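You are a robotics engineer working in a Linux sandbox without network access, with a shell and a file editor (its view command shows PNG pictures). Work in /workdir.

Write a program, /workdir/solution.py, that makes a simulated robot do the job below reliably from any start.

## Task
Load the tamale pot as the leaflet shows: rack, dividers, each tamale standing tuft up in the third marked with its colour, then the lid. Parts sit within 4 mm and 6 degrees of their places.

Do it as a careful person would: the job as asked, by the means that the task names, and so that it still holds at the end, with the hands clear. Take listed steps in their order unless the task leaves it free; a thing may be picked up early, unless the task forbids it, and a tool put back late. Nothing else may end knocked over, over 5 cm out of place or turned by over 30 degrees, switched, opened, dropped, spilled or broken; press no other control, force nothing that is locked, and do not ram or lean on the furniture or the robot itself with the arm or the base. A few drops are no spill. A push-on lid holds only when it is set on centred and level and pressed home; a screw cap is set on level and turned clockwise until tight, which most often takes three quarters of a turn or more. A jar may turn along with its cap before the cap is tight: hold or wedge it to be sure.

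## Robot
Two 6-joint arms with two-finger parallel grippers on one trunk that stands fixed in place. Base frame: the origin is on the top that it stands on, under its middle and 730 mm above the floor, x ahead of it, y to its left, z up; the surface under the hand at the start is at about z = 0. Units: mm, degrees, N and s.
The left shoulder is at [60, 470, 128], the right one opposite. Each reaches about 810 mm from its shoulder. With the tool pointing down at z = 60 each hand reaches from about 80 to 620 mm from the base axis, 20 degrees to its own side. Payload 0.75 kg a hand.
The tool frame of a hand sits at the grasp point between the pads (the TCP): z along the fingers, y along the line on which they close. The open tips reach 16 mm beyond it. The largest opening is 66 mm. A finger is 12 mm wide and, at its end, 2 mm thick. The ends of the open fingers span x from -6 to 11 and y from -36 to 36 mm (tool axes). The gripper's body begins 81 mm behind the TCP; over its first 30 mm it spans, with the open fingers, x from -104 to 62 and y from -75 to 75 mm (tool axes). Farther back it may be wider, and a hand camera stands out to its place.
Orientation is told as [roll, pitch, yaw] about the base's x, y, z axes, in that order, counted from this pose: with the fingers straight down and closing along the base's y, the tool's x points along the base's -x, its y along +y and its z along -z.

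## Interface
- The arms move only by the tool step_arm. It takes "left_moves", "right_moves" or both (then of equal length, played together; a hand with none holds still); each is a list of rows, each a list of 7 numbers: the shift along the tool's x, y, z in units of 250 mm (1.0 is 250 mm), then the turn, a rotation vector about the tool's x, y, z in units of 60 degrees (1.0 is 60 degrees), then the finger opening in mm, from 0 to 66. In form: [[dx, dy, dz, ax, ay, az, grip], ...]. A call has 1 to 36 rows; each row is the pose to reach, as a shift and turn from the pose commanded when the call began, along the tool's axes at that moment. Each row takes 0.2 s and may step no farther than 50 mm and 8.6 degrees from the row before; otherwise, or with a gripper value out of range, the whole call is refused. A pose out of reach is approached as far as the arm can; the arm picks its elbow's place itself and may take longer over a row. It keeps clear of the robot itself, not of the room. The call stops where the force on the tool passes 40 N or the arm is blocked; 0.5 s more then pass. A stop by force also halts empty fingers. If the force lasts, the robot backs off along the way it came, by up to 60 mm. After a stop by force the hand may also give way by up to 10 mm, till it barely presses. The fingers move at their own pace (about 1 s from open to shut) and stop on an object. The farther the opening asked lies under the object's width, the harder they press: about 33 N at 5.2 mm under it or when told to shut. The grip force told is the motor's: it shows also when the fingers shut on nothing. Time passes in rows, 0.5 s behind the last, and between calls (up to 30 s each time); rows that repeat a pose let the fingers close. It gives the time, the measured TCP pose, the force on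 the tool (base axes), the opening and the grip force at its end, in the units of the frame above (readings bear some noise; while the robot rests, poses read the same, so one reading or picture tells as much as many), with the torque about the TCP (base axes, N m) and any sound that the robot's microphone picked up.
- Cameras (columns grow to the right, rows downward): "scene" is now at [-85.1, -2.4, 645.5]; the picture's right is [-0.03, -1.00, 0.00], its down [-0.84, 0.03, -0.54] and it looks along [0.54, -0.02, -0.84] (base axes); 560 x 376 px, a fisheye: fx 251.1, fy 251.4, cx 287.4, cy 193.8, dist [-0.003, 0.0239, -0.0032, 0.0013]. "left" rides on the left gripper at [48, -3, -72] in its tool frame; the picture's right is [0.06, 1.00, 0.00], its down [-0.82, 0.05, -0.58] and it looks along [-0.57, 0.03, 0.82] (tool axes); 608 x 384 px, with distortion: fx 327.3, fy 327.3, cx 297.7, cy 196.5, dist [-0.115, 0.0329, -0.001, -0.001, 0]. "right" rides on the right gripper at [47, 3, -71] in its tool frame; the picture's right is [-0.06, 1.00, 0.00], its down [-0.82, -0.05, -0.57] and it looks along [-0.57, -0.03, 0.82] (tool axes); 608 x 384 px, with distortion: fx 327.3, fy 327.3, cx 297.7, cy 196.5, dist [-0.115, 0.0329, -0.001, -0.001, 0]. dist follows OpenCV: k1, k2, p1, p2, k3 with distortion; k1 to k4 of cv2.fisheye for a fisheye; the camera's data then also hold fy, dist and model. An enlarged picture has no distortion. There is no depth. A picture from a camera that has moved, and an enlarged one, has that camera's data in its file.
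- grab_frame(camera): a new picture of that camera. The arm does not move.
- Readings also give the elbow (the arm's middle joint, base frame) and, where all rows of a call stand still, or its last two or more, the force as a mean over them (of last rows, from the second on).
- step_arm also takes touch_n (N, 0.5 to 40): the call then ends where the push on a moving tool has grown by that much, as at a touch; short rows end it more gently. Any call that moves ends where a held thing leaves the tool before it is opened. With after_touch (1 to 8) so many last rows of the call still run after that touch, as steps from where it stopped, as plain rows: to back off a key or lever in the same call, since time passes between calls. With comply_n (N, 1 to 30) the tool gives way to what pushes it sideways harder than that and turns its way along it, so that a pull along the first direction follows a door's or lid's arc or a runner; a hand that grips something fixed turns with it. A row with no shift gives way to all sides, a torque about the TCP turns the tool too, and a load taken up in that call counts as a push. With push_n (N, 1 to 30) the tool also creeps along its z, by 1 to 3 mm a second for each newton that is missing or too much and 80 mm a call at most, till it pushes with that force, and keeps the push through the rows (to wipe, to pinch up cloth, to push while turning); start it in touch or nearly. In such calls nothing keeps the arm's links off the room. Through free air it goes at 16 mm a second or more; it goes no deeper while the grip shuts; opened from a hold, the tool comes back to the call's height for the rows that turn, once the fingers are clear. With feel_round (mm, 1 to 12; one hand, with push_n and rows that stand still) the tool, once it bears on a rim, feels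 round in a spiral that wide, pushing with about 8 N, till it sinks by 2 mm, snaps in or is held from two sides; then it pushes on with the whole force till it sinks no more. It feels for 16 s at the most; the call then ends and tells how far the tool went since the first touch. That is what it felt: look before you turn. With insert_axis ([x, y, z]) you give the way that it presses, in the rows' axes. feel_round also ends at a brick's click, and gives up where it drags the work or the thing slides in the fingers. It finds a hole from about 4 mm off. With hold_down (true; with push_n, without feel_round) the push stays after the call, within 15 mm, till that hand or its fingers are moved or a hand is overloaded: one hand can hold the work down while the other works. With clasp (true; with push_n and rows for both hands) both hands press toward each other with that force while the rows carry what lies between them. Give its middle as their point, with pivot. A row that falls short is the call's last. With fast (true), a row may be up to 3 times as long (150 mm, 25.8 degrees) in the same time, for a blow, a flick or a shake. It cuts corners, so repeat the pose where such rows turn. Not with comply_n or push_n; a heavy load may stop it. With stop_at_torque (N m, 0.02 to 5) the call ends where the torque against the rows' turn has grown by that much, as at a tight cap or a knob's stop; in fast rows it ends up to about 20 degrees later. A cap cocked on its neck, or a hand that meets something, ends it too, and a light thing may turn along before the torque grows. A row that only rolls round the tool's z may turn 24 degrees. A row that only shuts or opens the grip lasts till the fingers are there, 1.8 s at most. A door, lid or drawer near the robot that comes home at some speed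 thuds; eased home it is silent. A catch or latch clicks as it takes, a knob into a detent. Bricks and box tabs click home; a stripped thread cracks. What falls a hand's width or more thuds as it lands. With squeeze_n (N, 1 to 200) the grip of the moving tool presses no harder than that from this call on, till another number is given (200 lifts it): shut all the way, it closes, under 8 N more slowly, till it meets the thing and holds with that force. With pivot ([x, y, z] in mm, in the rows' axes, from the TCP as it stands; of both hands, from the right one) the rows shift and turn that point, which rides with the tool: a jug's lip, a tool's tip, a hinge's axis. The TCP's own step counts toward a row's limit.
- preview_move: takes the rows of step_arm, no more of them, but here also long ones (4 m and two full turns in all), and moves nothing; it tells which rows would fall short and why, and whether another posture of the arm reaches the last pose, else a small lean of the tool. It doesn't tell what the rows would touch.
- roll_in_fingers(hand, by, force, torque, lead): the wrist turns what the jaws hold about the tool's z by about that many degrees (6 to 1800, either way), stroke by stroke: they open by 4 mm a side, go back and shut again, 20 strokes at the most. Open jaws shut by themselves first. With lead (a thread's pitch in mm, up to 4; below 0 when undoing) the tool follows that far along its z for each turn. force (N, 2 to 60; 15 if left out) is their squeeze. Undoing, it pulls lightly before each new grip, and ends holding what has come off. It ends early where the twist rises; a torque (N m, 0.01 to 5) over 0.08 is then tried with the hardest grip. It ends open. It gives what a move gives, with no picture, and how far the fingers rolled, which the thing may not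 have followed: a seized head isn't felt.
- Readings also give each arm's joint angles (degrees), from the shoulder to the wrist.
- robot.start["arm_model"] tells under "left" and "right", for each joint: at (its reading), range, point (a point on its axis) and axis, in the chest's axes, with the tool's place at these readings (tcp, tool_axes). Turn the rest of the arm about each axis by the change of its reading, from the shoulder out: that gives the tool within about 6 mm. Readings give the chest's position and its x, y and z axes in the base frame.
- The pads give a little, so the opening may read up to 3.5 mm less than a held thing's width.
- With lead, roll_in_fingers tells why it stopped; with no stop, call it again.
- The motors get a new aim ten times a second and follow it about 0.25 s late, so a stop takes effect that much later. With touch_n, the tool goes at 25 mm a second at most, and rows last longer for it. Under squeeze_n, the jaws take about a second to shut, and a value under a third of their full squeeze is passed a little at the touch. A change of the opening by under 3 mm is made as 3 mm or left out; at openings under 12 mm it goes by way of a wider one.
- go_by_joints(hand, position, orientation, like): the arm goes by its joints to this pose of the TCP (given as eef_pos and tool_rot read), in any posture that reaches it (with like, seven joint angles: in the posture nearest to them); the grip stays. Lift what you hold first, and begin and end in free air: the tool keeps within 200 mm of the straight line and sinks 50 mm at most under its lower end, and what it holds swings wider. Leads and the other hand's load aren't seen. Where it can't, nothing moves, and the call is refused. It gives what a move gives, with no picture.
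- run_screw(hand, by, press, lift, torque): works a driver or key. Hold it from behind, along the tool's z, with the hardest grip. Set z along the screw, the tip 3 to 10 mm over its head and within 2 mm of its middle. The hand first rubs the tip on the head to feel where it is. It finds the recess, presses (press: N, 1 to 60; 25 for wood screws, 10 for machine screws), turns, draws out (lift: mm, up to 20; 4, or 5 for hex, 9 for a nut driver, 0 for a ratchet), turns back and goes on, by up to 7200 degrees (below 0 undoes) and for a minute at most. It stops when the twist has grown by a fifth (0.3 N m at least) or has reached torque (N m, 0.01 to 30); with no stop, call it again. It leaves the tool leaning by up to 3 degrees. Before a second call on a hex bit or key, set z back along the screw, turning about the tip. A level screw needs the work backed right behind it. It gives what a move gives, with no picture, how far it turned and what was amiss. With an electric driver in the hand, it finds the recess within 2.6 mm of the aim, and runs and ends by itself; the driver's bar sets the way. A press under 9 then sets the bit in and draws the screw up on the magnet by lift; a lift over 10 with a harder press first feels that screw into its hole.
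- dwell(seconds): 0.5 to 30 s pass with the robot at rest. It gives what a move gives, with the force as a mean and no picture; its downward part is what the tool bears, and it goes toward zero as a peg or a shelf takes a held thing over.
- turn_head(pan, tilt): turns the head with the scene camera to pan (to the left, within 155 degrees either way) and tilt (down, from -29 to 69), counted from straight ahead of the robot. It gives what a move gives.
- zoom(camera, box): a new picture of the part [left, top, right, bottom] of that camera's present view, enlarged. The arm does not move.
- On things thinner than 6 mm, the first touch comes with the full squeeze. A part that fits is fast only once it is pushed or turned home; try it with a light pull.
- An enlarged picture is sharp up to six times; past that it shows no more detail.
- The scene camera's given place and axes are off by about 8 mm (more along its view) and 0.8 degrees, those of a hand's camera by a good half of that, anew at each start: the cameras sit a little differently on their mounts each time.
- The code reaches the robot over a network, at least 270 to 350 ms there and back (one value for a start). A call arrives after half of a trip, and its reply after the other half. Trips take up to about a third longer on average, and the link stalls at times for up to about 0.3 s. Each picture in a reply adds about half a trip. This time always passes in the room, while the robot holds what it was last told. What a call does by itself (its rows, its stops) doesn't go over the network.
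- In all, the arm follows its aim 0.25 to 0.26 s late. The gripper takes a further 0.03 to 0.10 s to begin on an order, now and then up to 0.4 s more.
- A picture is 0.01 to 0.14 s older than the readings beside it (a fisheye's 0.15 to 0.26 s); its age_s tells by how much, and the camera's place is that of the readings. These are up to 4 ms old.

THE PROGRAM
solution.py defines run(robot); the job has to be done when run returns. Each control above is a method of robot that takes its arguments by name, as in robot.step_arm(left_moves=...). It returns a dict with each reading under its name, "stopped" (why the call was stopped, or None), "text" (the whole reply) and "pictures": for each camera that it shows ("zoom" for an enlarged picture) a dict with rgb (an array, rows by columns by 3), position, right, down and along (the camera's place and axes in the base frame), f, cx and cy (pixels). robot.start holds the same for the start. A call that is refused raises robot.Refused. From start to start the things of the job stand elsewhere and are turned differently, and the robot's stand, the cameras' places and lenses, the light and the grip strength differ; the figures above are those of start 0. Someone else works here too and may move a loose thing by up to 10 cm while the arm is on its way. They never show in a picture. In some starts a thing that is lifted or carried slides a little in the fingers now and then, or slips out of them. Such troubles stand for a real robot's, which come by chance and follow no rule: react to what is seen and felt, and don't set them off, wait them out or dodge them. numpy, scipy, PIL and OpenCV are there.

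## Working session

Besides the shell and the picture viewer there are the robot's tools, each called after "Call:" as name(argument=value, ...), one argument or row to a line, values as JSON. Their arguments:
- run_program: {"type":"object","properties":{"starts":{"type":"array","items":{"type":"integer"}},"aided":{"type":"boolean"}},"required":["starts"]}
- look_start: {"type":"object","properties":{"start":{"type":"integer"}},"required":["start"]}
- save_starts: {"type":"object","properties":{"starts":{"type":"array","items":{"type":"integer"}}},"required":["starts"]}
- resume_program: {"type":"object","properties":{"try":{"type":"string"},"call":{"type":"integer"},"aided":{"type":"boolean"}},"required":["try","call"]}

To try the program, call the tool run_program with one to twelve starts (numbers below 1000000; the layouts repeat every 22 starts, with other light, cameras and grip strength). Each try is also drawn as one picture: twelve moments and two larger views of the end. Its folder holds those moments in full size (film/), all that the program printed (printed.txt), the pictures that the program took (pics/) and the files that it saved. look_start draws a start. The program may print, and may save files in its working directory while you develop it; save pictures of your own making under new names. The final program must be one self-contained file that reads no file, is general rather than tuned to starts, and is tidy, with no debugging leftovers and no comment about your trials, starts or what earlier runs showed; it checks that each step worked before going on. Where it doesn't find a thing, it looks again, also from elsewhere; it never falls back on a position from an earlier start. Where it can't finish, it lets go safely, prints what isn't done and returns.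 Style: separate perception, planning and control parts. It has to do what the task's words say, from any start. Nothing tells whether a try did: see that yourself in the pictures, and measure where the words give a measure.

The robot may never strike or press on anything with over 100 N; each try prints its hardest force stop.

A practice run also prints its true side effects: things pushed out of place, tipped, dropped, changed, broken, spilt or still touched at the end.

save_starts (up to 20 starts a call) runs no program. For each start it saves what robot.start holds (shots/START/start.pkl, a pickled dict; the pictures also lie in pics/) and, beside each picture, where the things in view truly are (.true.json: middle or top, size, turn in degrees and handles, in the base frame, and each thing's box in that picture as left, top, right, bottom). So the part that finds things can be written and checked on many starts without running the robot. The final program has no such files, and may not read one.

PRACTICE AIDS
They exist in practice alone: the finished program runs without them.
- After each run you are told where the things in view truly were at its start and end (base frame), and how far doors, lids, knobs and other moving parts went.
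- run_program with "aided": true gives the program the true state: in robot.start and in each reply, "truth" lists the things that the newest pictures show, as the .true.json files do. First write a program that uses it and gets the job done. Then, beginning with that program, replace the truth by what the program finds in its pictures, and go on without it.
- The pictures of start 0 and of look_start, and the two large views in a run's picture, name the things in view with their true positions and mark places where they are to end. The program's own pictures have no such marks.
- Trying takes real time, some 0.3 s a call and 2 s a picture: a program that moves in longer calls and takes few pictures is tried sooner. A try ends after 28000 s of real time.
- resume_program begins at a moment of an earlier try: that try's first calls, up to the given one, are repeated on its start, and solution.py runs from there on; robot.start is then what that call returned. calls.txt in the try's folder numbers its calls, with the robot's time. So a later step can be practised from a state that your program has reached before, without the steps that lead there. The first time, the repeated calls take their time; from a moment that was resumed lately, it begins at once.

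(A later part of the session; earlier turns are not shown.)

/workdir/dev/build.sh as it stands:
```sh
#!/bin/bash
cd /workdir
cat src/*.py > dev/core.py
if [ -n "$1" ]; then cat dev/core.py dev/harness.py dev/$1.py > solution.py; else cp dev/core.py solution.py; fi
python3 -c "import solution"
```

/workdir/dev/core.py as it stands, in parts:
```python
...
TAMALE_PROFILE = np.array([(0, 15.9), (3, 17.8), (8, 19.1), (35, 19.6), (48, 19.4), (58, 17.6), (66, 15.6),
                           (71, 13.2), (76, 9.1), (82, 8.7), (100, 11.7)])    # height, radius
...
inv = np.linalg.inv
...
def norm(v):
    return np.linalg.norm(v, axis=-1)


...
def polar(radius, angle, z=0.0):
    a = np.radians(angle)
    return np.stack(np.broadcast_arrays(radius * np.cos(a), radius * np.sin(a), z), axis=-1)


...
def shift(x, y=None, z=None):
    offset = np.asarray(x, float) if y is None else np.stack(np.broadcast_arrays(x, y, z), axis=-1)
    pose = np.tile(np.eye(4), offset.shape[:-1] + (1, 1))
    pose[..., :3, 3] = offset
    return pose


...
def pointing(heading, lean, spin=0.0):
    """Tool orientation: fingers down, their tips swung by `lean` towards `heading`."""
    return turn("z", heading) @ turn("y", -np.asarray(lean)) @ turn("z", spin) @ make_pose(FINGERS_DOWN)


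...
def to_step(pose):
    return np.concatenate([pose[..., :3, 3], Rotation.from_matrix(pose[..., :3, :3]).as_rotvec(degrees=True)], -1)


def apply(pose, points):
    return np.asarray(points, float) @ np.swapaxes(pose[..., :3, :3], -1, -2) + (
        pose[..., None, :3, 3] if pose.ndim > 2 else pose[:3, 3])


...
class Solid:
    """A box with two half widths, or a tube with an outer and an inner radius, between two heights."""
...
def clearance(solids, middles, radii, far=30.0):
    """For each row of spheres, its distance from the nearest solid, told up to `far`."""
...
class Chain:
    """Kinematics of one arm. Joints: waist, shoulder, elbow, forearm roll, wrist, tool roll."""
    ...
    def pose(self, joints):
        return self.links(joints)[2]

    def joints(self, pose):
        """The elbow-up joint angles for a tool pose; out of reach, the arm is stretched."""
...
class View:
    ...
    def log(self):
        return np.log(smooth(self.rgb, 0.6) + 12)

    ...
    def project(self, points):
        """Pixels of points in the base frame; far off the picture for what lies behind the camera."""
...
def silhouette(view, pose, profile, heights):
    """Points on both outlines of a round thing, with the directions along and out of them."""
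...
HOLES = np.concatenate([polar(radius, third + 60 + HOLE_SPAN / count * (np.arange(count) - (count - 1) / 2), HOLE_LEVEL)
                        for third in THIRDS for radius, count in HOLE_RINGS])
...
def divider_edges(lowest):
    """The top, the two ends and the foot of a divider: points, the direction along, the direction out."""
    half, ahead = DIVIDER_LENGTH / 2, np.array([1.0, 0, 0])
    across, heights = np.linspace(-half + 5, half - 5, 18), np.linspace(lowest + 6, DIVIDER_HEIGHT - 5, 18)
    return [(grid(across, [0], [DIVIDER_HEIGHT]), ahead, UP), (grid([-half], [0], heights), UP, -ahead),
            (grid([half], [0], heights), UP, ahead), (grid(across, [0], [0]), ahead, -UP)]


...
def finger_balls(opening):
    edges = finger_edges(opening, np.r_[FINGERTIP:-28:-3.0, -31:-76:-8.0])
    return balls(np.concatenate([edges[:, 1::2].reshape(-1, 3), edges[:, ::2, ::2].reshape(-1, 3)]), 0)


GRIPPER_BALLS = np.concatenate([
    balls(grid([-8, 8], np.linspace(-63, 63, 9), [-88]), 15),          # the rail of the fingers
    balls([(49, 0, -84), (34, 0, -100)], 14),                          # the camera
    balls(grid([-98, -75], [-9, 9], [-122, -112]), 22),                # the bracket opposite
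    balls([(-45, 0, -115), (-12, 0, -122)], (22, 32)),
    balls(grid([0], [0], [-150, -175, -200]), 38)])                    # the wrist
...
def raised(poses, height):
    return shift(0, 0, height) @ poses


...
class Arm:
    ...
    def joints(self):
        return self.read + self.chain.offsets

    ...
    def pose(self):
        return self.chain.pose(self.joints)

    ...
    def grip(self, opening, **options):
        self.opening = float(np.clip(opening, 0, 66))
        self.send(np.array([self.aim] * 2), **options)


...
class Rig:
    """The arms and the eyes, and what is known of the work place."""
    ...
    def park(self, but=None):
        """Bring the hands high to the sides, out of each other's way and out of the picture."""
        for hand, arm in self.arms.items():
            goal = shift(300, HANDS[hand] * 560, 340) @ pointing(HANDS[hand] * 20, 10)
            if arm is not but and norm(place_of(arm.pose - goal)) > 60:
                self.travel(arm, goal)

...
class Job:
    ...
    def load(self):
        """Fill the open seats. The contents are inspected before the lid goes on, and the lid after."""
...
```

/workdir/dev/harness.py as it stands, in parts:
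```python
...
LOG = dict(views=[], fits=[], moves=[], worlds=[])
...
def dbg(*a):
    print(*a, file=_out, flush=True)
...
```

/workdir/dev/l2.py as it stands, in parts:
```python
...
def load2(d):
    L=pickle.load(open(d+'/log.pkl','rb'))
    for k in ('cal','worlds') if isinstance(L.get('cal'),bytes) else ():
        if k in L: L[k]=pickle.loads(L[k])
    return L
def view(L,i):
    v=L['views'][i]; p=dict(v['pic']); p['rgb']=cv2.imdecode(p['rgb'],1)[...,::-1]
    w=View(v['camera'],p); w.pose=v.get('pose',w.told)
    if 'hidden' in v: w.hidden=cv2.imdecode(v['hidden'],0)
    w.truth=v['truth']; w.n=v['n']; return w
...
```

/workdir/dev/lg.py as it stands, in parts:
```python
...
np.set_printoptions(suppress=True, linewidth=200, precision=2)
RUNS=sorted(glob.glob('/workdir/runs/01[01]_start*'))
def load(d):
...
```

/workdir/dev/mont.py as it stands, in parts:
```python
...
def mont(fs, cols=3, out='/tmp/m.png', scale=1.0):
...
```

```bash
cd /workdir; grep -v "straight\|travel" runs/015_start1/debug.txt | grep -B7 -A3 "!!" | cut -c1-220 | head -120
```

```text
#402 647s   fit105 check green tamale 80 0.91 x1 d [1.5 3.9 0.  5.3 0.3 0. ] true [  94. -154.   19.] err [ 0.1  0.6 -1.8] tilt 90.4/90
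#402 647s TAKE pink tamale right  cost 5.2 lean 45 [ 449. -432.   15.] -> [ 470. -480.    0.]
#404 652s   pot v150 147 0.92 [-0.3 -0.1  0.1]
#405 652s   fit106 take pink tamale 90 0.98 x1 d [ 0.4  0.6 -1.3  0.2  0.7  0. ] true [ 455. -478.   19.] err [-2.7  1.7 -4.4] tilt 91.0/90
#407 656s   fit107 take pink tamale 86 0.93 x1 d [-0.3 -0.1  0.7 -0.   0.3 -0. ] true [ 455. -478.   19.] err [-2.8  1.  -4.1] tilt 91.3/90
#413 665s   grip 0 {'squeeze_n': 6} width 36.5 force 3.9
#417 671s   fit108 measure_load2 pink tamale NONE 60 0.34 x10 d [-1.6  1.1 -1.3  0.5  1.6  0. ] true [ 472. -473.   89.] err [-1.8 -1.1 -3.2] tilt 1.0/2
#417 671s !! Setback: the pink tamale does not sit in the fingers as it should
#420 678s   fit109 measure_load2 pink tamale 85 0.53 x10 d [-4.5  1.7  0.4  0.1 -2.2  0. ] true [ 456. -481.   56.] err [-1.6  0.4  1.1] tilt 88.4/89
#420 678s   fit110 measure_load1 pink tamale 48 0.75 x1 d [ 5.  -1.5  0.2 -0.1 -0.1  0. ] true [ 456. -481.   56.] err [-3.  0. -4.] tilt 88.3/89
#425 689s   grip 46 {} width 45.6 force 0.0
--
#450 718s SURVEY lid [417 289  32]; pink tamale [ 454 -477   20] lies; green tamale [ 293 -512   20] lies; green tamale [  93 -154   19] lies MISSING -
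#450 718s TAKE pink tamale right  cost 4.3 lean 45 [ 451. -431.   19.] -> [ 410. -480.    0.]
#452 732s   pot v175 147 0.92 [-0.2 -0.1  0.1]
#453 732s   fit121 take pink tamale 90 0.98 x1 d [ 4.6 -1.6 -0.7  0.1  1.2 -0. ] true [ 455. -478.   19.] err [-2.9  2.  -4. ] tilt 90.9/90
#455 736s   fit122 take pink tamale 82 0.89 x1 d [ 0.1 -0.1  0.4 -0.   0.4  0. ] true [ 455. -478.   19.] err [-3.1  1.6 -4.1] tilt 91.4/90
#458 742s   grip 0 {'squeeze_n': 6} width 36.5 force 5.5
#462 748s   fit123 measure_load2 pink tamale NONE 58 0.32 x10 d [ 3.7 -0.2 -0.7  0.8  7.1 -0. ] true [ 413. -474.   87.] err [-2.5 -6.2 -2. ] tilt 6.7/2
#462 748s !! Setback: the pink tamale does not sit in the fingers as it should
#465 755s   fit124 measure_load2 pink tamale 82 0.51 x1 d [-1.5  0.9  0.   1.5  2.8  0. ] true [ 455. -481.   54.] err [-2.   1.3 -2.7] tilt 93.8/90
#465 755s   fit125 measure_load1 pink tamale 54 0.77 x1 d [ 1.6 -0.9  0.4 -1.2 -5.1  0. ] true [ 455. -481.   54.] err [-2.9  1.  -4.4] tilt 88.7/90
#470 762s   grip 46 {} width 45.4 force 0.1
--
#495 791s SURVEY lid [417 289  32]; pink tamale [ 454 -477   20] lies; green tamale [ 293 -512   20] lies; green tamale [  93 -154   19] lies MISSING -
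#495 791s TAKE pink tamale right  cost 4.3 lean 45 [ 450. -431.   19.] -> [ 410. -480.    0.]
#497 806s   pot v200 145 0.91 [-0.2 -0.1  0.1]
#498 806s   fit136 take pink tamale 89 0.97 x1 d [ 4.7 -1.8 -0.9  0.1  1.2 -0. ] true [ 455. -478.   19.] err [-3.2  1.8 -4.2] tilt 90.8/90
#500 809s   fit137 take pink tamale 80 0.87 x1 d [-0.1  0.   0.2 -0.1  0.7  0. ] true [ 455. -478.   19.] err [-3.2  1.5 -4. ] tilt 91.6/90
#504 817s   grip 0 {'squeeze_n': 6} width 36.7 force 3.8
#508 823s   fit138 measure_load2 pink tamale NONE 61 0.34 x10 d [-0.1 -2.  -1.4 -0.3 -3.3 -0.1] true [ 410. -476.   88.] err [-3.2 -2.1 -2.5] tilt 4.2/2
#508 823s !! Setback: the pink tamale does not sit in the fingers as it should
#511 829s   fit139 measure_load2 pink tamale 86 0.54 x10 d [-5.  -0.1  0.2  0.3 -2.2 -0. ] true [ 456. -481.   56.] err [-1.7  1.4  0.8] tilt 88.9/90
#511 829s   fit140 measure_load1 pink tamale 54 0.77 x1 d [ 4.7 -1.5  0.4 -0.1  0.2  0. ] true [ 456. -481.   56.] err [-3.2  0.9 -3.9] tilt 89.0/90
#516 838s   grip 46 {} width 45.8 force 0.1
--
#541 867s SURVEY lid [417 289  32]; pink tamale [ 452 -477   20] lies; green tamale [ 293 -512   20] lies; green tamale [  93 -154   19] lies MISSING -
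#541 867s TAKE pink tamale right  cost 4.3 lean 45 [ 448. -431.   19.] -> [ 410. -480.    0.]
#543 882s   pot v225 143 0.89 [-0.2 -0.2  0.1]
#544 882s   fit151 take pink tamale 89 0.97 x1 d [ 4.8 -1.6 -0.8  0.2  1.2 -0. ] true [ 453. -478.   19.] err [-2.3  1.9 -4.2] tilt 90.8/90
#546 885s   fit152 take pink tamale 82 0.89 x1 d [-0.3 -0.2  0.3 -0.   0.6  0. ] true [ 453. -478.   19.] err [-2.5  1.6 -3.9] tilt 91.5/90
#548 890s   grip 0 {'squeeze_n': 6} width 36.5 force 4.7
#552 896s   fit153 measure_load2 pink tamale NONE 56 0.31 x10 d [ 2.  -0.  -3.   0.5 -0.1  0. ] true [ 413. -476.   88.] err [-3.  -4.6 -4.6] tilt 0.5/2
#552 896s !! Setback: the pink tamale does not sit in the fingers as it should
#555 903s   fit154 measure_load2 pink tamale 88 0.56 x10 d [-3.2  2.3  2.1  1.6 -2.8  0.1] true [ 455. -480.   55.] err [-1.1 -1.1 -0.7] tilt 88.1/89
#555 903s   fit155 measure_load1 pink tamale 50 0.75 x1 d [ 3.2 -2.  -1.3 -1.5  0.2  0. ] true [ 455. -480.   55.] err [-3.1  0.1 -4. ] tilt 88.3/89
#560 912s   grip 46 {} width 45.6 force 0.0
--
#585 941s SURVEY lid [417 289  32]; pink tamale [ 451 -475   20] lies; green tamale [ 293 -512   20] lies; green tamale [  93 -154   19] lies MISSING -
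#585 941s TAKE pink tamale right  cost 4.3 lean 45 [ 445. -429.   19.] -> [ 410. -480.    0.]
#587 955s   pot v250 146 0.91 [-0.2 -0.1  0.1]
#588 955s   fit166 take pink tamale 88 0.96 x1 d [ 4.4 -1.5 -0.8  0.2  1.2  0. ] true [ 452. -476.   19.] err [-2.8  1.6 -3.8] tilt 90.8/90
#590 959s   fit167 take pink tamale 78 0.85 x1 d [ 0.  -0.2  0.2 -0.1  0.4  0. ] true [ 452. -476.   19.] err [-3.   1.4 -3.8] tilt 91.2/90
#593 965s   grip 0 {'squeeze_n': 6} width 36.2 force 6.0
#597 971s   fit168 measure_load2 pink tamale NONE 61 0.34 x10 d [ 0.1  0.4 -1.  -0.6 -4.2 -0.1] true [ 413. -476.   88.] err [-2.8 -2.3 -1.9] tilt 4.7/2
#597 971s !! Setback: the pink tamale does not sit in the fingers as it should
#600 978s   fit169 measure_load2 pink tamale 79 0.49 x10 d [-1.3  0.8  0.   1.7  4.1 -0.1] true [ 453. -479.   55.] err [-2.8  0.7 -2.2] tilt 94.9/90
#600 978s   fit170 measure_load1 pink tamale 52 0.75 x1 d [ 1.6 -1.   0.7 -1.4 -6.4  0. ] true [ 453. -479.   55.] err [-3.8  0.2 -3.9] tilt 88.4/90
#605 987s   grip 45 {} width 45.4 force 0.0
--
#630 1016s SURVEY lid [417 289  32]; pink tamale [ 451 -476   20] lies; green tamale [ 293 -512   20] lies; green tamale [  93 -154   19] lies MISSING -
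#630 1016s TAKE pink tamale right  cost 4.3 lean 45 [ 445. -430.   19.] -> [ 410. -480.    0.]
#632 1030s   pot v275 145 0.91 [-0.2 -0.1  0.1]
#633 1030s   fit181 take pink tamale 89 0.97 x1 d [ 4.5 -1.5 -1.   0.1  1.2 -0. ] true [ 452. -477.   19.] err [-2.3  1.8 -4. ] tilt 90.8/90
#635 1033s   fit182 take pink tamale 82 0.89 x1 d [-0.1 -0.4  0.3 -0.   0.6  0. ] true [ 452. -477.   19.] err [-2.7  1.4 -3.9] tilt 91.4/90
#639 1042s   grip 0 {'squeeze_n': 6} width 36.5 force 4.0
#643 1048s   fit183 measure_load2 pink tamale NONE 60 0.33 x10 d [ 0.1 -1.5 -1.9  0.1 -3.2 -0. ] true [ 411. -474.   88.] err [-2.6 -2.4 -2.4] tilt 3.6/2
#643 1048s !! Setback: the pink tamale does not sit in the fingers as it should
#646 1055s   fit184 measure_load2 pink tamale 89 0.56 x10 d [-3.4  0.8  1.5  1.4 -2.8  0.1] true [ 453. -479.   56.] err [-0.8 -0.6 -0.9] tilt 88.1/89
#646 1055s   fit185 measure_load1 pink tamale 53 0.77 x1 d [ 3.4 -1.9 -1.6 -1.3  0.7  0. ] true [ 453. -479.   56.] err [-2.8  0.8 -4.3] tilt 88.8/89
#651 1064s   grip 46 {} width 45.6 force 0.0
--
#676 1093s SURVEY lid [417 289  32]; pink tamale [ 450 -475   20] lies; green tamale [ 293 -512   20] lies; green tamale [  93 -154   19] lies MISSING -
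#676 1093s TAKE pink tamale right  cost 4.3 lean 45 [ 443. -429.   19.] -> [ 410. -480.    0.]
#678 1107s   pot v300 144 0.90 [-0.2 -0.1  0.1]
#679 1107s   fit196 take pink tamale 90 0.98 x1 d [ 4.7 -1.5 -1.   0.1  1.2 -0. ] true [ 451. -476.   19.] err [-2.2  1.9 -4.2] tilt 90.7/90
#681 1110s   fit197 take pink tamale 78 0.85 x1 d [-0.3 -0.5  0.5 -0.   0.3  0. ] true [ 451. -476.   19.] err [-2.6  1.4 -3.9] tilt 91.0/90
#685 1118s   grip 0 {'squeeze_n': 6} width 36.5 force 5.3
#689 1124s   fit198 measure_load2 pink tamale NONE 67 0.37 x10 d [ 0.4 -1.3 -1.4 -0.1 -3.   0. ] true [ 412. -474.   88.] err [-2.8 -2.7 -2.1] tilt 3.7/1
#689 1124s !! Setback: the pink tamale does not sit in the fingers as it should
#692 1131s   fit199 measure_load2 pink tamale 86 0.54 x10 d [-3.5  0.8  1.5  1.2 -2.2  0.1] true [ 449. -479.   55.] err [-1.3 -1.  -0.8] tilt 88.4/90
#692 1131s   fit200 measure_load1 pink tamale 49 0.72 x1 d [ 3.5 -2.1 -1.4 -1.2  0.2  0. ] true [ 449. -479.   55.] err [-3.5  0.2 -4.3] tilt 88.6/90
#697 1140s   grip 46 {} width 45.6 force 0.0
--
#722 1169s SURVEY lid [417 289  32]; pink tamale [ 450 -473   20] lies; green tamale [ 293 -512   20] lies; green tamale [  93 -154   19] lies MISSING -
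#722 1169s TAKE pink tamale right  cost 4.3 lean 45 [ 441. -428.   19.] -> [ 410. -480.    0.]
#724 1183s   pot v325 145 0.91 [-0.2 -0.1  0.1]
#725 1183s   fit211 take pink tamale 90 0.98 x1 d [ 4.6 -1.6 -1.2  0.   1.4 -0. ] true [ 451. -474.   19.] err [-2.9  1.8 -4.1] tilt 90.9/90
#727 1186s   fit212 take pink tamale 76 0.83 x1 d [-0.1 -0.2  0.4 -0.   0.8  0. ] true [ 451. -474.   19.] err [-3.   1.3 -4.1] tilt 91.6/90
#733 1197s   grip 0 {'squeeze_n': 6} width 36.2 force 5.6
#737 1203s   fit213 measure_load2 pink tamale NONE 61 0.34 x10 d [-0.  -1.6 -1.5  0.1 -3.5  0. ] true [ 412. -475.   87.] err [-2.3 -2.7 -2.1] tilt 4.1/2
#737 1203s !! Setback: the pink tamale does not sit in the fingers as it should
#740 1210s   fit214 measure_load2 pink tamale 81 0.52 x1 d [-1.9  1.4  0.8  0.5  1.2  0. ] true [ 452. -475.   55.] err [-2.3  0.8 -2.2] tilt 92.3/90
#740 1210s   fit215 measure_load1 pink tamale 47 0.73 x1 d [ 2.4 -0.8 -0.1 -1.  -3.9 -0. ] true [ 452. -475.   55.] err [-3.1  0.9 -4.6] tilt 88.4/90
#745 1218s   grip 46 {} width 45.4 force 0.1
--
#770 1247s SURVEY lid [417 289  32]; pink tamale [ 449 -473   20] lies; green tamale [ 293 -512   20] lies; green tamale [  93 -154   19] lies MISSING -
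#770 1247s TAKE pink tamale right  cost 4.3 lean 45 [ 439. -428.   19.] -> [ 410. -480.    0.]
#772 1261s   pot v350 145 0.91 [-0.2 -0.1  0.1]
#773 1261s   fit226 take pink tamale 89 0.97 x1 d [ 4.5 -1.9 -1.1  0.1  1.2 -0. ] true [ 450. -474.   19.] err [-3.3  1.4 -4. ] tilt 90.7/90
#775 1265s   fit227 take pink tamale 78 0.85 x1 d [-0.3  0.1  0.3 -0.   0.4  0. ] true [ 450. -474.   19.] err [-3.2  1.1 -3.7] tilt 91.1/90
#778 1271s   grip 0 {'squeeze_n': 6} width 36.5 force 4.1
#782 1277s   fit228 measure_load2 pink tamale NONE 63 0.35 x10 d [ 0.3 -0.3 -1.5  0.  -2.6 -0. ] true [ 412. -475.   89.] err [-2.3 -2.8 -3.1] tilt 3.5/2
#782 1277s !! Setback: the pink tamale does not sit in the fingers as it should
#785 1284s   fit229 measure_load2 pink tamale 83 0.52 x1 d [-1.7  1.2  0.5  1.   3.   0. ] true [ 451. -476.   53.] err [-2.   0.5 -1.9] tilt 93.8/90
#785 1284s   fit230 measure_load1 pink tamale 52 0.76 x1 d [ 2.1 -1.2  0.3 -0.8 -4.7  0. ] true [ 451. -476.   53.] err [-3.1  0.3 -4. ] tilt 89.1/90
#790 1292s   grip 46 {} width 45.6 force 0.1
--
#815 1321s SURVEY lid [417 289  32]; pink tamale [ 449 -474   20] lies; green tamale [ 293 -512   20] lies; green tamale [  93 -154   19] lies MISSING -
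#815 1321s TAKE pink tamale right  cost 4.3 lean 45 [ 439. -428.   19.] -> [ 410. -480.    0.]
#817 1335s   pot v375 145 0.91 [-0.2 -0.1  0.1]
#818 1335s   fit241 take pink tamale 89 0.97 x1 d [ 4.8 -1.5 -1.3  0.1  1.2  0. ] true [ 450. -475.   19.] err [-3.   2.3 -4.3] tilt 90.7/90
#820 1338s   fit242 take pink tamale 82 0.89 x1 d [-0.3 -0.3  0.6 -0.1  0.5  0. ] true [ 450. -475.   19.] err [-3.2  1.7 -4. ] tilt 91.2/90
#823 1344s   grip 0 {'squeeze_n': 6} width 36.5 force 4.4
#827 1350s   fit243 measure_load2 pink tamale NONE 68 0.38 x10 d [-0.  -1.9 -1.7  0.3 -2.9 -0. ] true [ 412. -474.   87.] err [-2.4 -2.8 -2.9] tilt 3.6/2
#827 1350s !! Setback: the pink tamale does not sit in the fingers as it should
#830 1357s   fit244 measure_load2 pink tamale 93 0.59 x10 d [-3.1  0.3  1.8  0.3 -2.  -0. ] true [ 451. -477.   54.] err [-1.9 -0.8 -1. ] tilt 88.7/90
#830 1357s   fit245 measure_load1 pink tamale 52 0.74 x1 d [ 3.2 -1.  -1.5 -0.1 -0.1  0. ] true [ 451. -477.   54.] err [-3.1  0.4 -4.3] tilt 88.7/90
#835 1367s   grip 46 {} width 45.6 force 0.1
--
```

```bash
cd /workdir/dev; cat l2.py; cat mont.py; cat e7.py
```

```text
from lg import *
def load2(d):
    L=pickle.load(open(d+'/log.pkl','rb'))
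    for k in ('cal','worlds') if isinstance(L.get('cal'),bytes) else ():
        if k in L: L[k]=pickle.loads(L[k])
    return L
def view(L,i):
    v=L['views'][i]; p=dict(v['pic']); p['rgb']=cv2.imdecode(p['rgb'],1)[...,::-1]
    w=View(v['camera'],p); w.pose=v.get('pose',w.told)
    if 'hidden' in v: w.hidden=cv2.imdecode(v['hidden'],0)
    w.truth=v['truth']; w.n=v['n']; return w
MID=dict(rack=54,divider=49,tamale=50,lid=21.5)
def centre_true(f,pose): return apply(POT_TRUE@inv(f['pot'])@pose,[0,0,MID[f['kind']]])
def nearest(truth,kind,colour,c):
    T=[t for t in truth or [] if t['name'].endswith(kind) and (colour or '') in t['name']]
    return min(T,key=lambda t:norm(c-t['centre'])) if T else None
import sys
from PIL import Image, ImageDraw
def mont(fs, cols=3, out='/tmp/m.png', scale=1.0):
    ims=[Image.open(f).convert('RGB') if isinstance(f,str) else Image.fromarray(f) for f in fs]
    if scale!=1: ims=[i.resize((int(i.width*scale),int(i.height*scale)),Image.LANCZOS) for i in ims]
    w=max(i.width for i in ims); h=max(i.height for i in ims)
    rows=(len(ims)+cols-1)//cols
    W=Image.new('RGB',(w*cols,h*rows))
    for k,i in enumerate(ims):
        W.paste(i,(w*(k%cols),h*(k//cols)))
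        if isinstance(fs[k],str): ImageDraw.Draw(W).text((w*(k%cols)+3,h*(k//cols)+3),fs[k].split('/')[-1],fill=(255,255,0))
    W.save(out)
if __name__=='__main__':
    mont(sys.argv[3:],int(sys.argv[1]),scale=float(sys.argv[2]))
import re
def work(robot):
    job=Job(robot); job.park(*job.arms.values())
    hand='right'; a=job.arms[hand]; ch=a.read_chain
    LOG['guard']=[]; base=ch.shoulder*[1,1,0]
    guard=[Solid(shift(base+[-7,0,0]),0,82,outer=117)]
    def probe(az,z,R,grip,tag):
        rs=np.arange(300,60,-2.0); Ms=shift(base+polar(rs,az,z))@R; q=ch.joints(Ms)
        g=arm_clearance(guard,ch,q,grip if tag=='phys' else 66)
        k=max(np.argmax(g<0)-12,0) if (g<0).any() else 60
        for rep in range(3):
            idx=np.arange(k,min(k+30,len(rs)))
            if len(idx)<2 or ch.slack(q[idx[0]])<-4: return
            q0=ch.joints(a.aim); pre=ch.joints(raised(Ms[idx[0]],130))
            way=np.concatenate([ch.pose(np.linspace(q0,pre,5)[1:]),raised(Ms[idx[:1]],65),Ms[idx]])
            rows=[[*s,grip] for s in (to_step(inv(a.aim)@way)/np.repeat([250,60],3)).tolist()]
            try: t=robot._r.preview_move(**{hand+'_moves':rows})['text']
            except robot.Refused as e: dbg('refused',e); return
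            m=re.search(r'\(row (\d+): ([^;]*)',t)
            if not m: k+=29; continue
            n=int(m.group(1))-6
            if n<=0 and k>0: k=max(k-25,0); continue
            if n>0:
                LOG['guard'].append((az,z,R,grip,tag,rs[idx[n]],m.group(2),q[idx[n]]))
                return rs[idx[n]] if 'body' in m.group(2) else -rs[idx[n]]
            return
    def sweep(grip,tag,azs,zs):
        for az in azs:
            for spin in (0,90,-90):
                dbg(tag,grip,'az',az,'spin',spin,[probe(az,z,pointing(az,0,spin),grip,tag) for z in zs])
    sweep(66,'row',(0,20,45,65,85,105),(18,30,50,70,90,110,130))
    sweep(20,'row',(0,85),(18,50,90))
    a.grip(20)
    sweep(66,'phys66',(0,),(18,50,90))
    sweep(20,'phys',(0,45,85),(18,30,50,70,90,110))
    a.grip(48)
    rng=np.random.default_rng(1)
    for i in range(250):
        az=rng.uniform(-20,110); probe(az,rng.uniform(15,45),pointing(az+rng.uniform(0,360),rng.uniform(0,50),rng.choice([0,180])+rng.uniform(-30,30)),48,'phys')
```

```bash
cd /workdir/dev; export OMP_NUM_THREADS=1; cat > sf.py <<'E'
# show fits: sf.py run fitindex...
from l2 import *
def screens_of(f): return [Solid(p.astype(float),*r) for p,*r in f['screens']]
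def outline(v,kind,pose):
    if kind=='tamale':
        pts=[silhouette(v,pose,TAMALE_PROFILE,np.arange(0,100,2.))[0],polar(10.8,np.arange(0,360,15),100),polar(20.4,np.arange(0,360,10),38)]
    elif kind=='divider': pts=[e[0] for e in divider_edges(0)]
    elif kind=='lid': pts=[polar(95.,np.arange(0,360,4),8),polar(14.,np.arange(0,360,15),43)]
    else: pts=[HOLES]
    return apply(pose,np.concatenate(pts))
def show(L,ks,out='/tmp/m.png',cols=3,scale=0.8):
    ims=[]
    for k in ks:
        f=L['fits'][k]
        for i in f['views']:
            v=view(L,i); im=v.rgb.astype(np.uint8).copy(); im[v.hidden>0]=im[v.hidden>0]*0.8
            for p in v.project(outline(v,f['kind'],f['pose'])): cv2.circle(im,tuple(int(x) for x in np.round(p)),1,(0,255,255),-1)
            cv2.putText(im,'%d v%d %s'%(k,i,f['caller']),(3,14),0,0.5,(255,255,0)); ims.append(im)
    mont(ims,cols,out,scale)
if __name__=='__main__':
    L=load2('/workdir/runs/'+sys.argv[1]); show(L,[int(k) for k in sys.argv[2:]])
E
python3 sf.py 015_start1 108 123 109; grep -n "green tamale does not" -B3 ../runs/015_start1/debug.txt | cut -c1-200
```

```text
941-#1004 1622s     straight z 54 miss [ 0.5 -1.1 -0.2] [-0.1  0.3 -0.7] w 36.0 F [ 0.8  0.3 -5. ]
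942-#1005 1630s     travel right [ 430. -478.   88.] miss [ 0.3  0.6 10.1] w 36.0
943-#1007 1630s   fit289 measure_load2 green tamale NONE 63 0.36 x10 d [-0.   0.7 -1.7  0.9 -0.2 -0. ] true [ 436. -473.  102.] err [-2.7 -2.3 -3.5] tilt 2.7/3
944:#1007 1630s !! Setback: the green tamale does not sit in the fingers as it should
```

View /tmp/m.png

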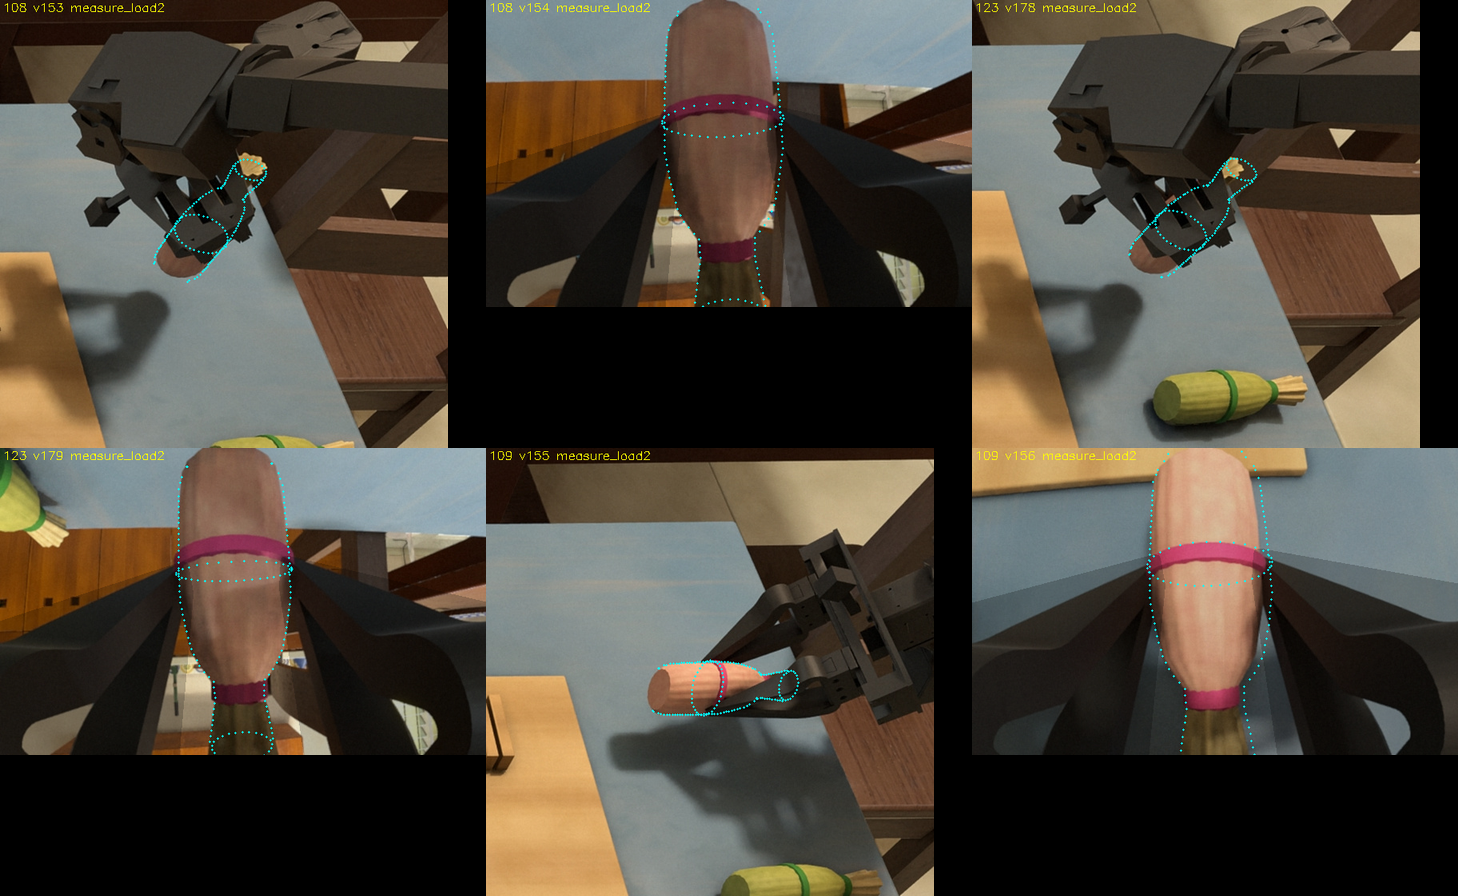

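```bash
cd /workdir; cat > dev/e8.py <<'E'
import re
def work(robot):
    rig=Rig(robot); rig.park()
    hand='right'; a=rig.arms[hand]; ch=a.read_chain
    LOG['guard']=[]
    def probe(az,z,R,grip,tag):
        rs=np.arange(260,20,-3.0); Ms=shift(polar(rs,az,z))@R; q=ch.joints(Ms)
        k=0
        for rep in range(3):
            idx=np.arange(k,min(k+29,len(rs)))
            if len(idx)<2: return
            q0=ch.joints(a.aim); pre=ch.joints(raised(Ms[idx[0]],130))
            way=np.concatenate([ch.pose(np.linspace(q0,pre,5)[1:]),raised(Ms[idx[:1]],65),Ms[idx]])
            if rep: way=np.concatenate([ch.pose(np.linspace(q0,ch.joints(raised(Ms[0],130)),5)[1:]),Ms[:1],Ms[idx]])
            rows=[[*s,grip] for s in (to_step(inv(a.aim)@way)/np.repeat([250,60],3)).tolist()]
            try: t=robot._r.preview_move(**{hand+'_moves':rows})['text']
            except robot.Refused as e: dbg('refused',e); return
            m=re.search(r'\(row (\d+): ([^;]*)',t)
            if not m: k+=28; continue
            n=int(m.group(1))-6
            if n>0 or rep and n==0:
                LOG['guard'].append((az,z,R,grip,tag,rs[idx[n]],m.group(2),q[idx[n]]))
                return rs[idx[n]] if 'body' in m.group(2) else -rs[idx[n]]
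            return 'x'
    def sweep(grip,tag,azs,zs):
        for az in azs:
            for spin in (0,90,-90):
                dbg(tag,grip,'az',az,'spin',spin,[probe(az,z,pointing(90,0,spin),grip,tag) for z in zs])
    a.grip(48)
    sweep(48,'phys',(-90,-60,-30,0),(18,40,70,100,140,200))
    rng=np.random.default_rng(1)
    for i in range(260):
        az=rng.uniform(-100,10); probe(az,rng.choice([rng.uniform(15,45),rng.uniform(80,110)]),pointing(90+rng.uniform(-100,100),rng.uniform(0,50),rng.choice([0,180])+rng.uniform(-60,60)),48,'rand')
E
dev/build.sh e8; cd dev; python3 - <<'E'
from l2 import *
L=load2('/workdir/runs/015_start1')
for m in L['moves']:
    if 1003<=m['n']<=1006: print(m['n'],m['path'][0],m['path'][-1],'\n aim',m['aim'],'\n read',m['read'],m['force'])
E
```

```text
1004 [126.59   7.95 139.79 -36.81  66.51 -32.38] [126.59   2.11 138.63 -35.14  71.84 -37.23] 
 aim [126.96  -0.74 137.97 -34.45  72.44 -37.67] 
 read [126.24   1.99 138.58 -34.62  71.86 -37.32] [ 0.8  0.3 -5. ]
1005 [124.83   1.72 138.25 -34.65  72.15 -35.5 ] [ 19.39  12.84 113.33 -43.27  70.01 122.25] 
 aim [ 19.59  11.21 112.64 -43.06  70.08 122.19] 
 read [ 19.73  11.48 113.3  -43.76  70.68 123.2 ] [-4.1 -0.8  0. ]
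```

Call:
run_program(
  starts=[0],
  aided=true,
)

```text
start 0: the program ran to its end; ended at 264 s after 749 calls; force stops 0; side effects: none; picture: runs/016_start0/film.png
truly, at the start (base frame, mm): steaming rack middle [200.0, 234.0, 61.0], turned -173.0 degrees; divider middle [447.0, -170.0, 58.0], turned 0.0 degrees; divider middle [447.0, -240.0, 58.0], turned 0.0 degrees; divider middle [447.0, -310.0, 58.0], turned 0.0 degrees; green tamale middle [313.0, -466.0, 19.0], turned -179.0 degrees; green tamale middle [76.0, -336.0, 20.0], turned 90.0 degrees; green tamale middle [309.0, -312.0, 59.0], turned -20.0 degrees; red tamale middle [122.0, -119.0, 50.0], turned -177.0 degrees; red tamale middle [477.0, -85.0, 59.0], turned 92.0 degrees; red tamale middle [474.0, -378.0, 59.0], turned 99.0 degrees; pink tamale middle [61.0, -251.0, 50.0], turned 36.0 degrees; pink tamale middle [263.0, -248.0, 59.0], turned -169.0 degrees; pink tamale middle [342.0, -242.0, 59.0], turned -74.0 degrees; tamale pot lid middle [485.0, 336.0, 31.0], turned 13.0 degrees; milk fudge middle [230.0, 701.0, 9.0], turned 176.0 degrees
truly, at the end (base frame, mm): steaming rack middle [200.0, 234.0, 61.0], turned -173.0 degrees; divider middle [447.0, -170.0, 58.0], turned 0.0 degrees; divider middle [447.0, -240.0, 58.0], turned 0.0 degrees; divider middle [447.0, -310.0, 58.0], turned 0.0 degrees; green tamale middle [313.0, -466.0, 19.0], turned -179.0 degrees; green tamale middle [76.0, -336.0, 20.0], turned 90.0 degrees; green tamale middle [309.0, -312.0, 59.0], turned -20.0 degrees; red tamale middle [122.0, -119.0, 50.0], turned -177.0 degrees; red tamale middle [477.0, -85.0, 59.0], turned 92.0 degrees; red tamale middle [474.0, -378.0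, 59.0], turned 99.0 degrees; pink tamale middle [61.0, -251.0, 50.0], turned 36.0 degrees; pink tamale middle [263.0, -248.0, 59.0], turned -169.0 degrees; pink tamale middle [342.0, -242.0, 59.0], turned -74.0 degrees; tamale pot lid middle [485.0, 336.0, 31.0], turned 13.0 degrees; milk fudge middle [230.0, 701.0, 9.0], turned 176.0 degrees; coconut bar middle [90.0, 691.0, 9.0], turned -175.0 degrees
```

```bash
cd /workdir/dev; export OMP_NUM_THREADS=1; grep phys ../runs/016_start0/debug.txt | sed 's/np.float64//g'; cat > t32.py <<'E'
from l2 import *
L=pickle.load(open('/workdir/runs/016_start0/log.pkl','rb')); G=[g for g in L['guard'] if 'body' in g[6]]
print(len(G),len(L['guard']),set(g[6] for g in L['guard']))
s=L['start']; ch=Chain(s['arm_model']['right'],np.array(s['chest position']))
q=np.array([g[7] for g in G]); tool=ch.pose(q)
def gaps(solids):
    return np.array([clearance(solids,apply(tool,grp[:,:3]),grp[:,3],80) for grp in (GRIPPER_BALLS,finger_balls(48))]).T
g=gaps([Solid(np.eye(4),0,700,outer=35)])
F=apply(tool,finger_balls(48)[:,:3]); 
for x,gg,f in list(zip(G,g,F))[:400:4]:
    k=np.argmin(norm(f[:,:2])+ (f[:,2]>x[1]+10)*100)
    print(x[4],'az %.0f z %.0f r %.0f'%(x[0],x[1],x[5]),gg,f[k],'%.0f'%norm(f[k,:2]))
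E
python3 t32.py
```

```text
phys 48 az -90 spin 0 [(131.0), (128.0), (125.0), (113.0), (47.0), (44.0)]
phys 48 az -90 spin 90 ['x', 'x', 'x', 'x', 'x', 'x']
phys 48 az -90 spin -90 [(101.0), (92.0), (89.0), (86.0), (65.0), (29.0)]
phys 48 az -60 spin 0 [(80.0), (71.0), (53.0), (50.0), (47.0), (38.0)]
phys 48 az -60 spin 90 ['x', 'x', 'x', 'x', 'x', 'x']
phys 48 az -60 spin -90 [(98.0), (86.0), (74.0), (59.0), (35.0), (23.0)]
phys 48 az -30 spin 0 [(98.0), (86.0), (74.0), (65.0), (56.0), (35.0)]
phys 48 az -30 spin 90 ['x', 'x', 'x', 'x', 'x', 'x']
phys 48 az -30 spin -90 [(77.0), (74.0), (53.0), (47.0), (38.0), None]
phys 48 az 0 spin 0 [(101.0), (83.0), (74.0), (62.0), (50.0), 'x']
phys 48 az 0 spin 90 ['x', 'x', 'x', 'x', 'x', 'x']
phys 48 az 0 spin -90 [(83.0), (68.0), (59.0), (50.0), (35.0), 'x']
220 226 {"the arm would meet the robot's body", 'joint 4 at its end (1 is at the shoulder)', 'joint 6 at its end (1 is at the shoulder)'}
phys az -90 z 18 r 131 [-22  74] [ -24.  -118.4   25. ] 121
phys az -90 z 140 r 47 [-54  -2] [ 24.  -34.4 147. ] 42
phys az -90 z 70 r 89 [-22   6] [ 13.67 -52.75  80.  ] 54
phys az -60 z 18 r 80 [-25   9] [  5.04 -56.69  25.  ] 57
phys az -60 z 140 r 47 [-33 -18] [ -0.5  -28.11 147.  ] 28
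phys az -60 z 70 r 74 [-20 -19] [ 21.24 -27.84  80.  ] 35
phys az -30 z 18 r 98 [-3  4] [ 49.91 -36.4   25.  ] 62
phys az -30 z 140 r 56 [-29 -31] [ 12.25 -14.33 150.  ] 19
phys az -30 z 70 r 53 [-22 -13] [31.06 -2.5  77.  ] 31
phys az 0 z 40 r 83 [-28   1] [48.04 12.6  47.  ] 50
phys az 0 z 18 r 83 [-14  28] [ 68.16 -24.    25.  ] 72
phys az 0 z 140 r 35 [-48  -8] [ 20.16  24.   147.  ] 31
rand az -82 z 44 r 71 [14 14] [ 23.48 -43.73  37.04] 50
rand az -83 z 107 r 113 [-4 35] [ 32.35 -80.71 114.36] 87
rand az -88 z 21 r 59 [ 3 11] [ 21.68 -43.74  28.58] 49
rand az -86 z 86 r 59 [15 -6] [ -2.11 -28.29  95.02] 28
rand az -59 z 29 r 74 [-20  24] [ 46.9  -40.32  37.67] 62
rand az -53 z 36 r 77 [-19  12] [ 50.18 -33.32  42.62] 60
rand az -39 z 32 r 74 [32 11] [ 28.55 -37.33  25.07] 47
rand az -73 z 30 r 92 [-14  30] [ 44.24 -58.31  38.96] 73
rand az -24 z 40 r 77 [70 16] [ 39.24 -33.22  44.78] 51
rand az -57 z 31 r 80 [-34  32] [ 18.96 -64.97  23.45] 68
rand az -68 z 88 r 62 [-2 -8] [ 18.45 -24.05  91.36] 30
rand az -60 z 41 r 80 [51 13] [ 23.76 -42.73  46.66] 49
rand az -20 z 90 r 41 [32 -9] [ 10.57 -23.17  97.02] 25
rand az 2 z 22 r 68 [-35  13] [ 42.86 -23.87  31.56] 49
rand az -15 z 44 r 86 [-28  -1] [51.3  -3.23 50.58] 51
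rand az -76 z 96 r 41 [ 9 -9] [-13.6  -21.85  93.91] 26
rand az -2 z 108 r 47 [ -9 -25] [ 14.41  -4.35 117.67] 15
rand az -24 z 92 r 62 [-20 -26] [ 20.34 -15.71 101.08] 26
rand az -10 z 104 r 47 [-14  -5] [ 21.7  -20.46  91.48] 30
rand az -21 z 83 r 50 [-39  -3] [38.64  8.79 91.72] 40
rand az -26 z 35 r 62 [26 16] [ 32.57 -39.27  19.27] 51
rand az 10 z 94 r 59 [ -5 -15] [ 24.58  -7.13 102.34] 26
rand az -64 z 39 r 74 [-6 14] [ 31.34 -38.29  26.37] 49
rand az -93 z 26 r 80 [29 14] [ -7.71 -49.86  19.62] 50
rand az -98 z 103 r 47 [ 5 -9] [-16.5  -18.87  97.75] 25
rand az -33 z 84 r 59 [-40 -18] [26.71  3.48 92.1 ] 27
rand az -40 z 103 r 80 [-53  24] [ 31.29 -53.78 110.59] 62
rand az 2 z 20 r 68 [0 9] [ 42.77 -12.34  10.21] 45
rand az 2 z 81 r 68 [-14 -19] [31.1   0.96 88.97] 31
rand az -6 z 33 r 92 [-15  -2] [52.1  -4.15 42.17] 52
rand az 3 z 107 r 35 [-23  -5] [ 20.69 -20.72  92.94] 29
rand az -48 z 18 r 59 [-18  12] [ 13.95 -47.78  21.75] 50
rand az -18 z 37 r 80 [46 16] [ 46.97 -20.79  25.67] 51
rand az -39 z 21 r 53 [-13  11] [45.52 -6.88 20.9 ] 46
rand az -49 z 97 r 32 [-24  -5] [ -5.87 -29.07  97.18] 30
rand az 5 z 27 r 98 [-16   2] [58.46  9.17 35.18] 59
rand az 0 z 17 r 89 [ 1 10] [53.39 -8.6  26.3 ] 54
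rand az -82 z 33 r 86 [-12   0] [  3.11 -51.6   41.61] 52
rand az -9 z 19 r 92 [-1  4] [ 56.14 -12.8   27.33] 58
rand az -44 z 22 r 71 [30 13] [ 44.5  -18.63  16.9 ] 48
rand az -29 z 28 r 83 [6 0] [ 38.54 -33.16  35.98] 51
rand az -51 z 22 r 83 [ 7 17] [ 25.91 -45.2   29.37] 52
rand az -39 z 85 r 83 [-34  -4] [ 23.25 -35.66  94.02] 43
```

```bash
cd /workdir/dev; export OMP_NUM_THREADS=1; cat >> t32.py <<'E'
print()
for r,h,x0 in ((50,25,0),(50,40,0),(50,50,0),(48,45,0),(50,45,-3),(50,45,3),(50,60,0)):
    g=gaps([Solid(shift(x0,0,0),0,h,outer=r)]).min(1); p=gaps([Solid(np.eye(4),0,700,outer=35)]).min(1)
    m=(p>0)
    print(r,h,x0,np.round(np.percentile(g[m],[0,10,50,90,97,100]),1),m.sum(), np.sort(np.minimum(g,p))[-6:])
E
python3 t32.py | tail -8; python3 -c "
from mont import *
im=Image.open('/workdir/runs/015_start3/film.png'); print(im.size)"; ls ../runs/015_start3/film | head -20
```

```text
50 25 0 [-8.  -1.2  1.  11.8 15.  15. ] 29 [ 9  9 11 13 14 15]
50 40 0 [-8.  -3.   0.   1.2  3.2  4. ] 29 [1 1 1 2 3 4]
50 50 0 [-8.  -3.  -1.   1.   1.2  2. ] 29 [0 1 1 1 1 2]
48 45 0 [-7.  -1.   1.   3.   3.2  4. ] 29 [2 3 3 3 3 4]
50 45 -3 [-8.  -2.4  1.   3.   3.2  4. ] 29 [2 2 3 3 3 4]
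50 45 3 [-9. -4. -1.  0.  0.  0.] 29 [0 0 0 0 0 0]
50 60 0 [-8.  -3.2 -1.   1.   1.2  2. ] 29 [0 1 1 1 1 2]
(1280, 1000)
00_0s.png
01_38s.png
02_97s.png
03_153s.png
04_216s.png
05_300s.png
06_461s.png
07_632s.png
08_787s.png
09_925s.png
10_1145s.png
11_1299s.png
```

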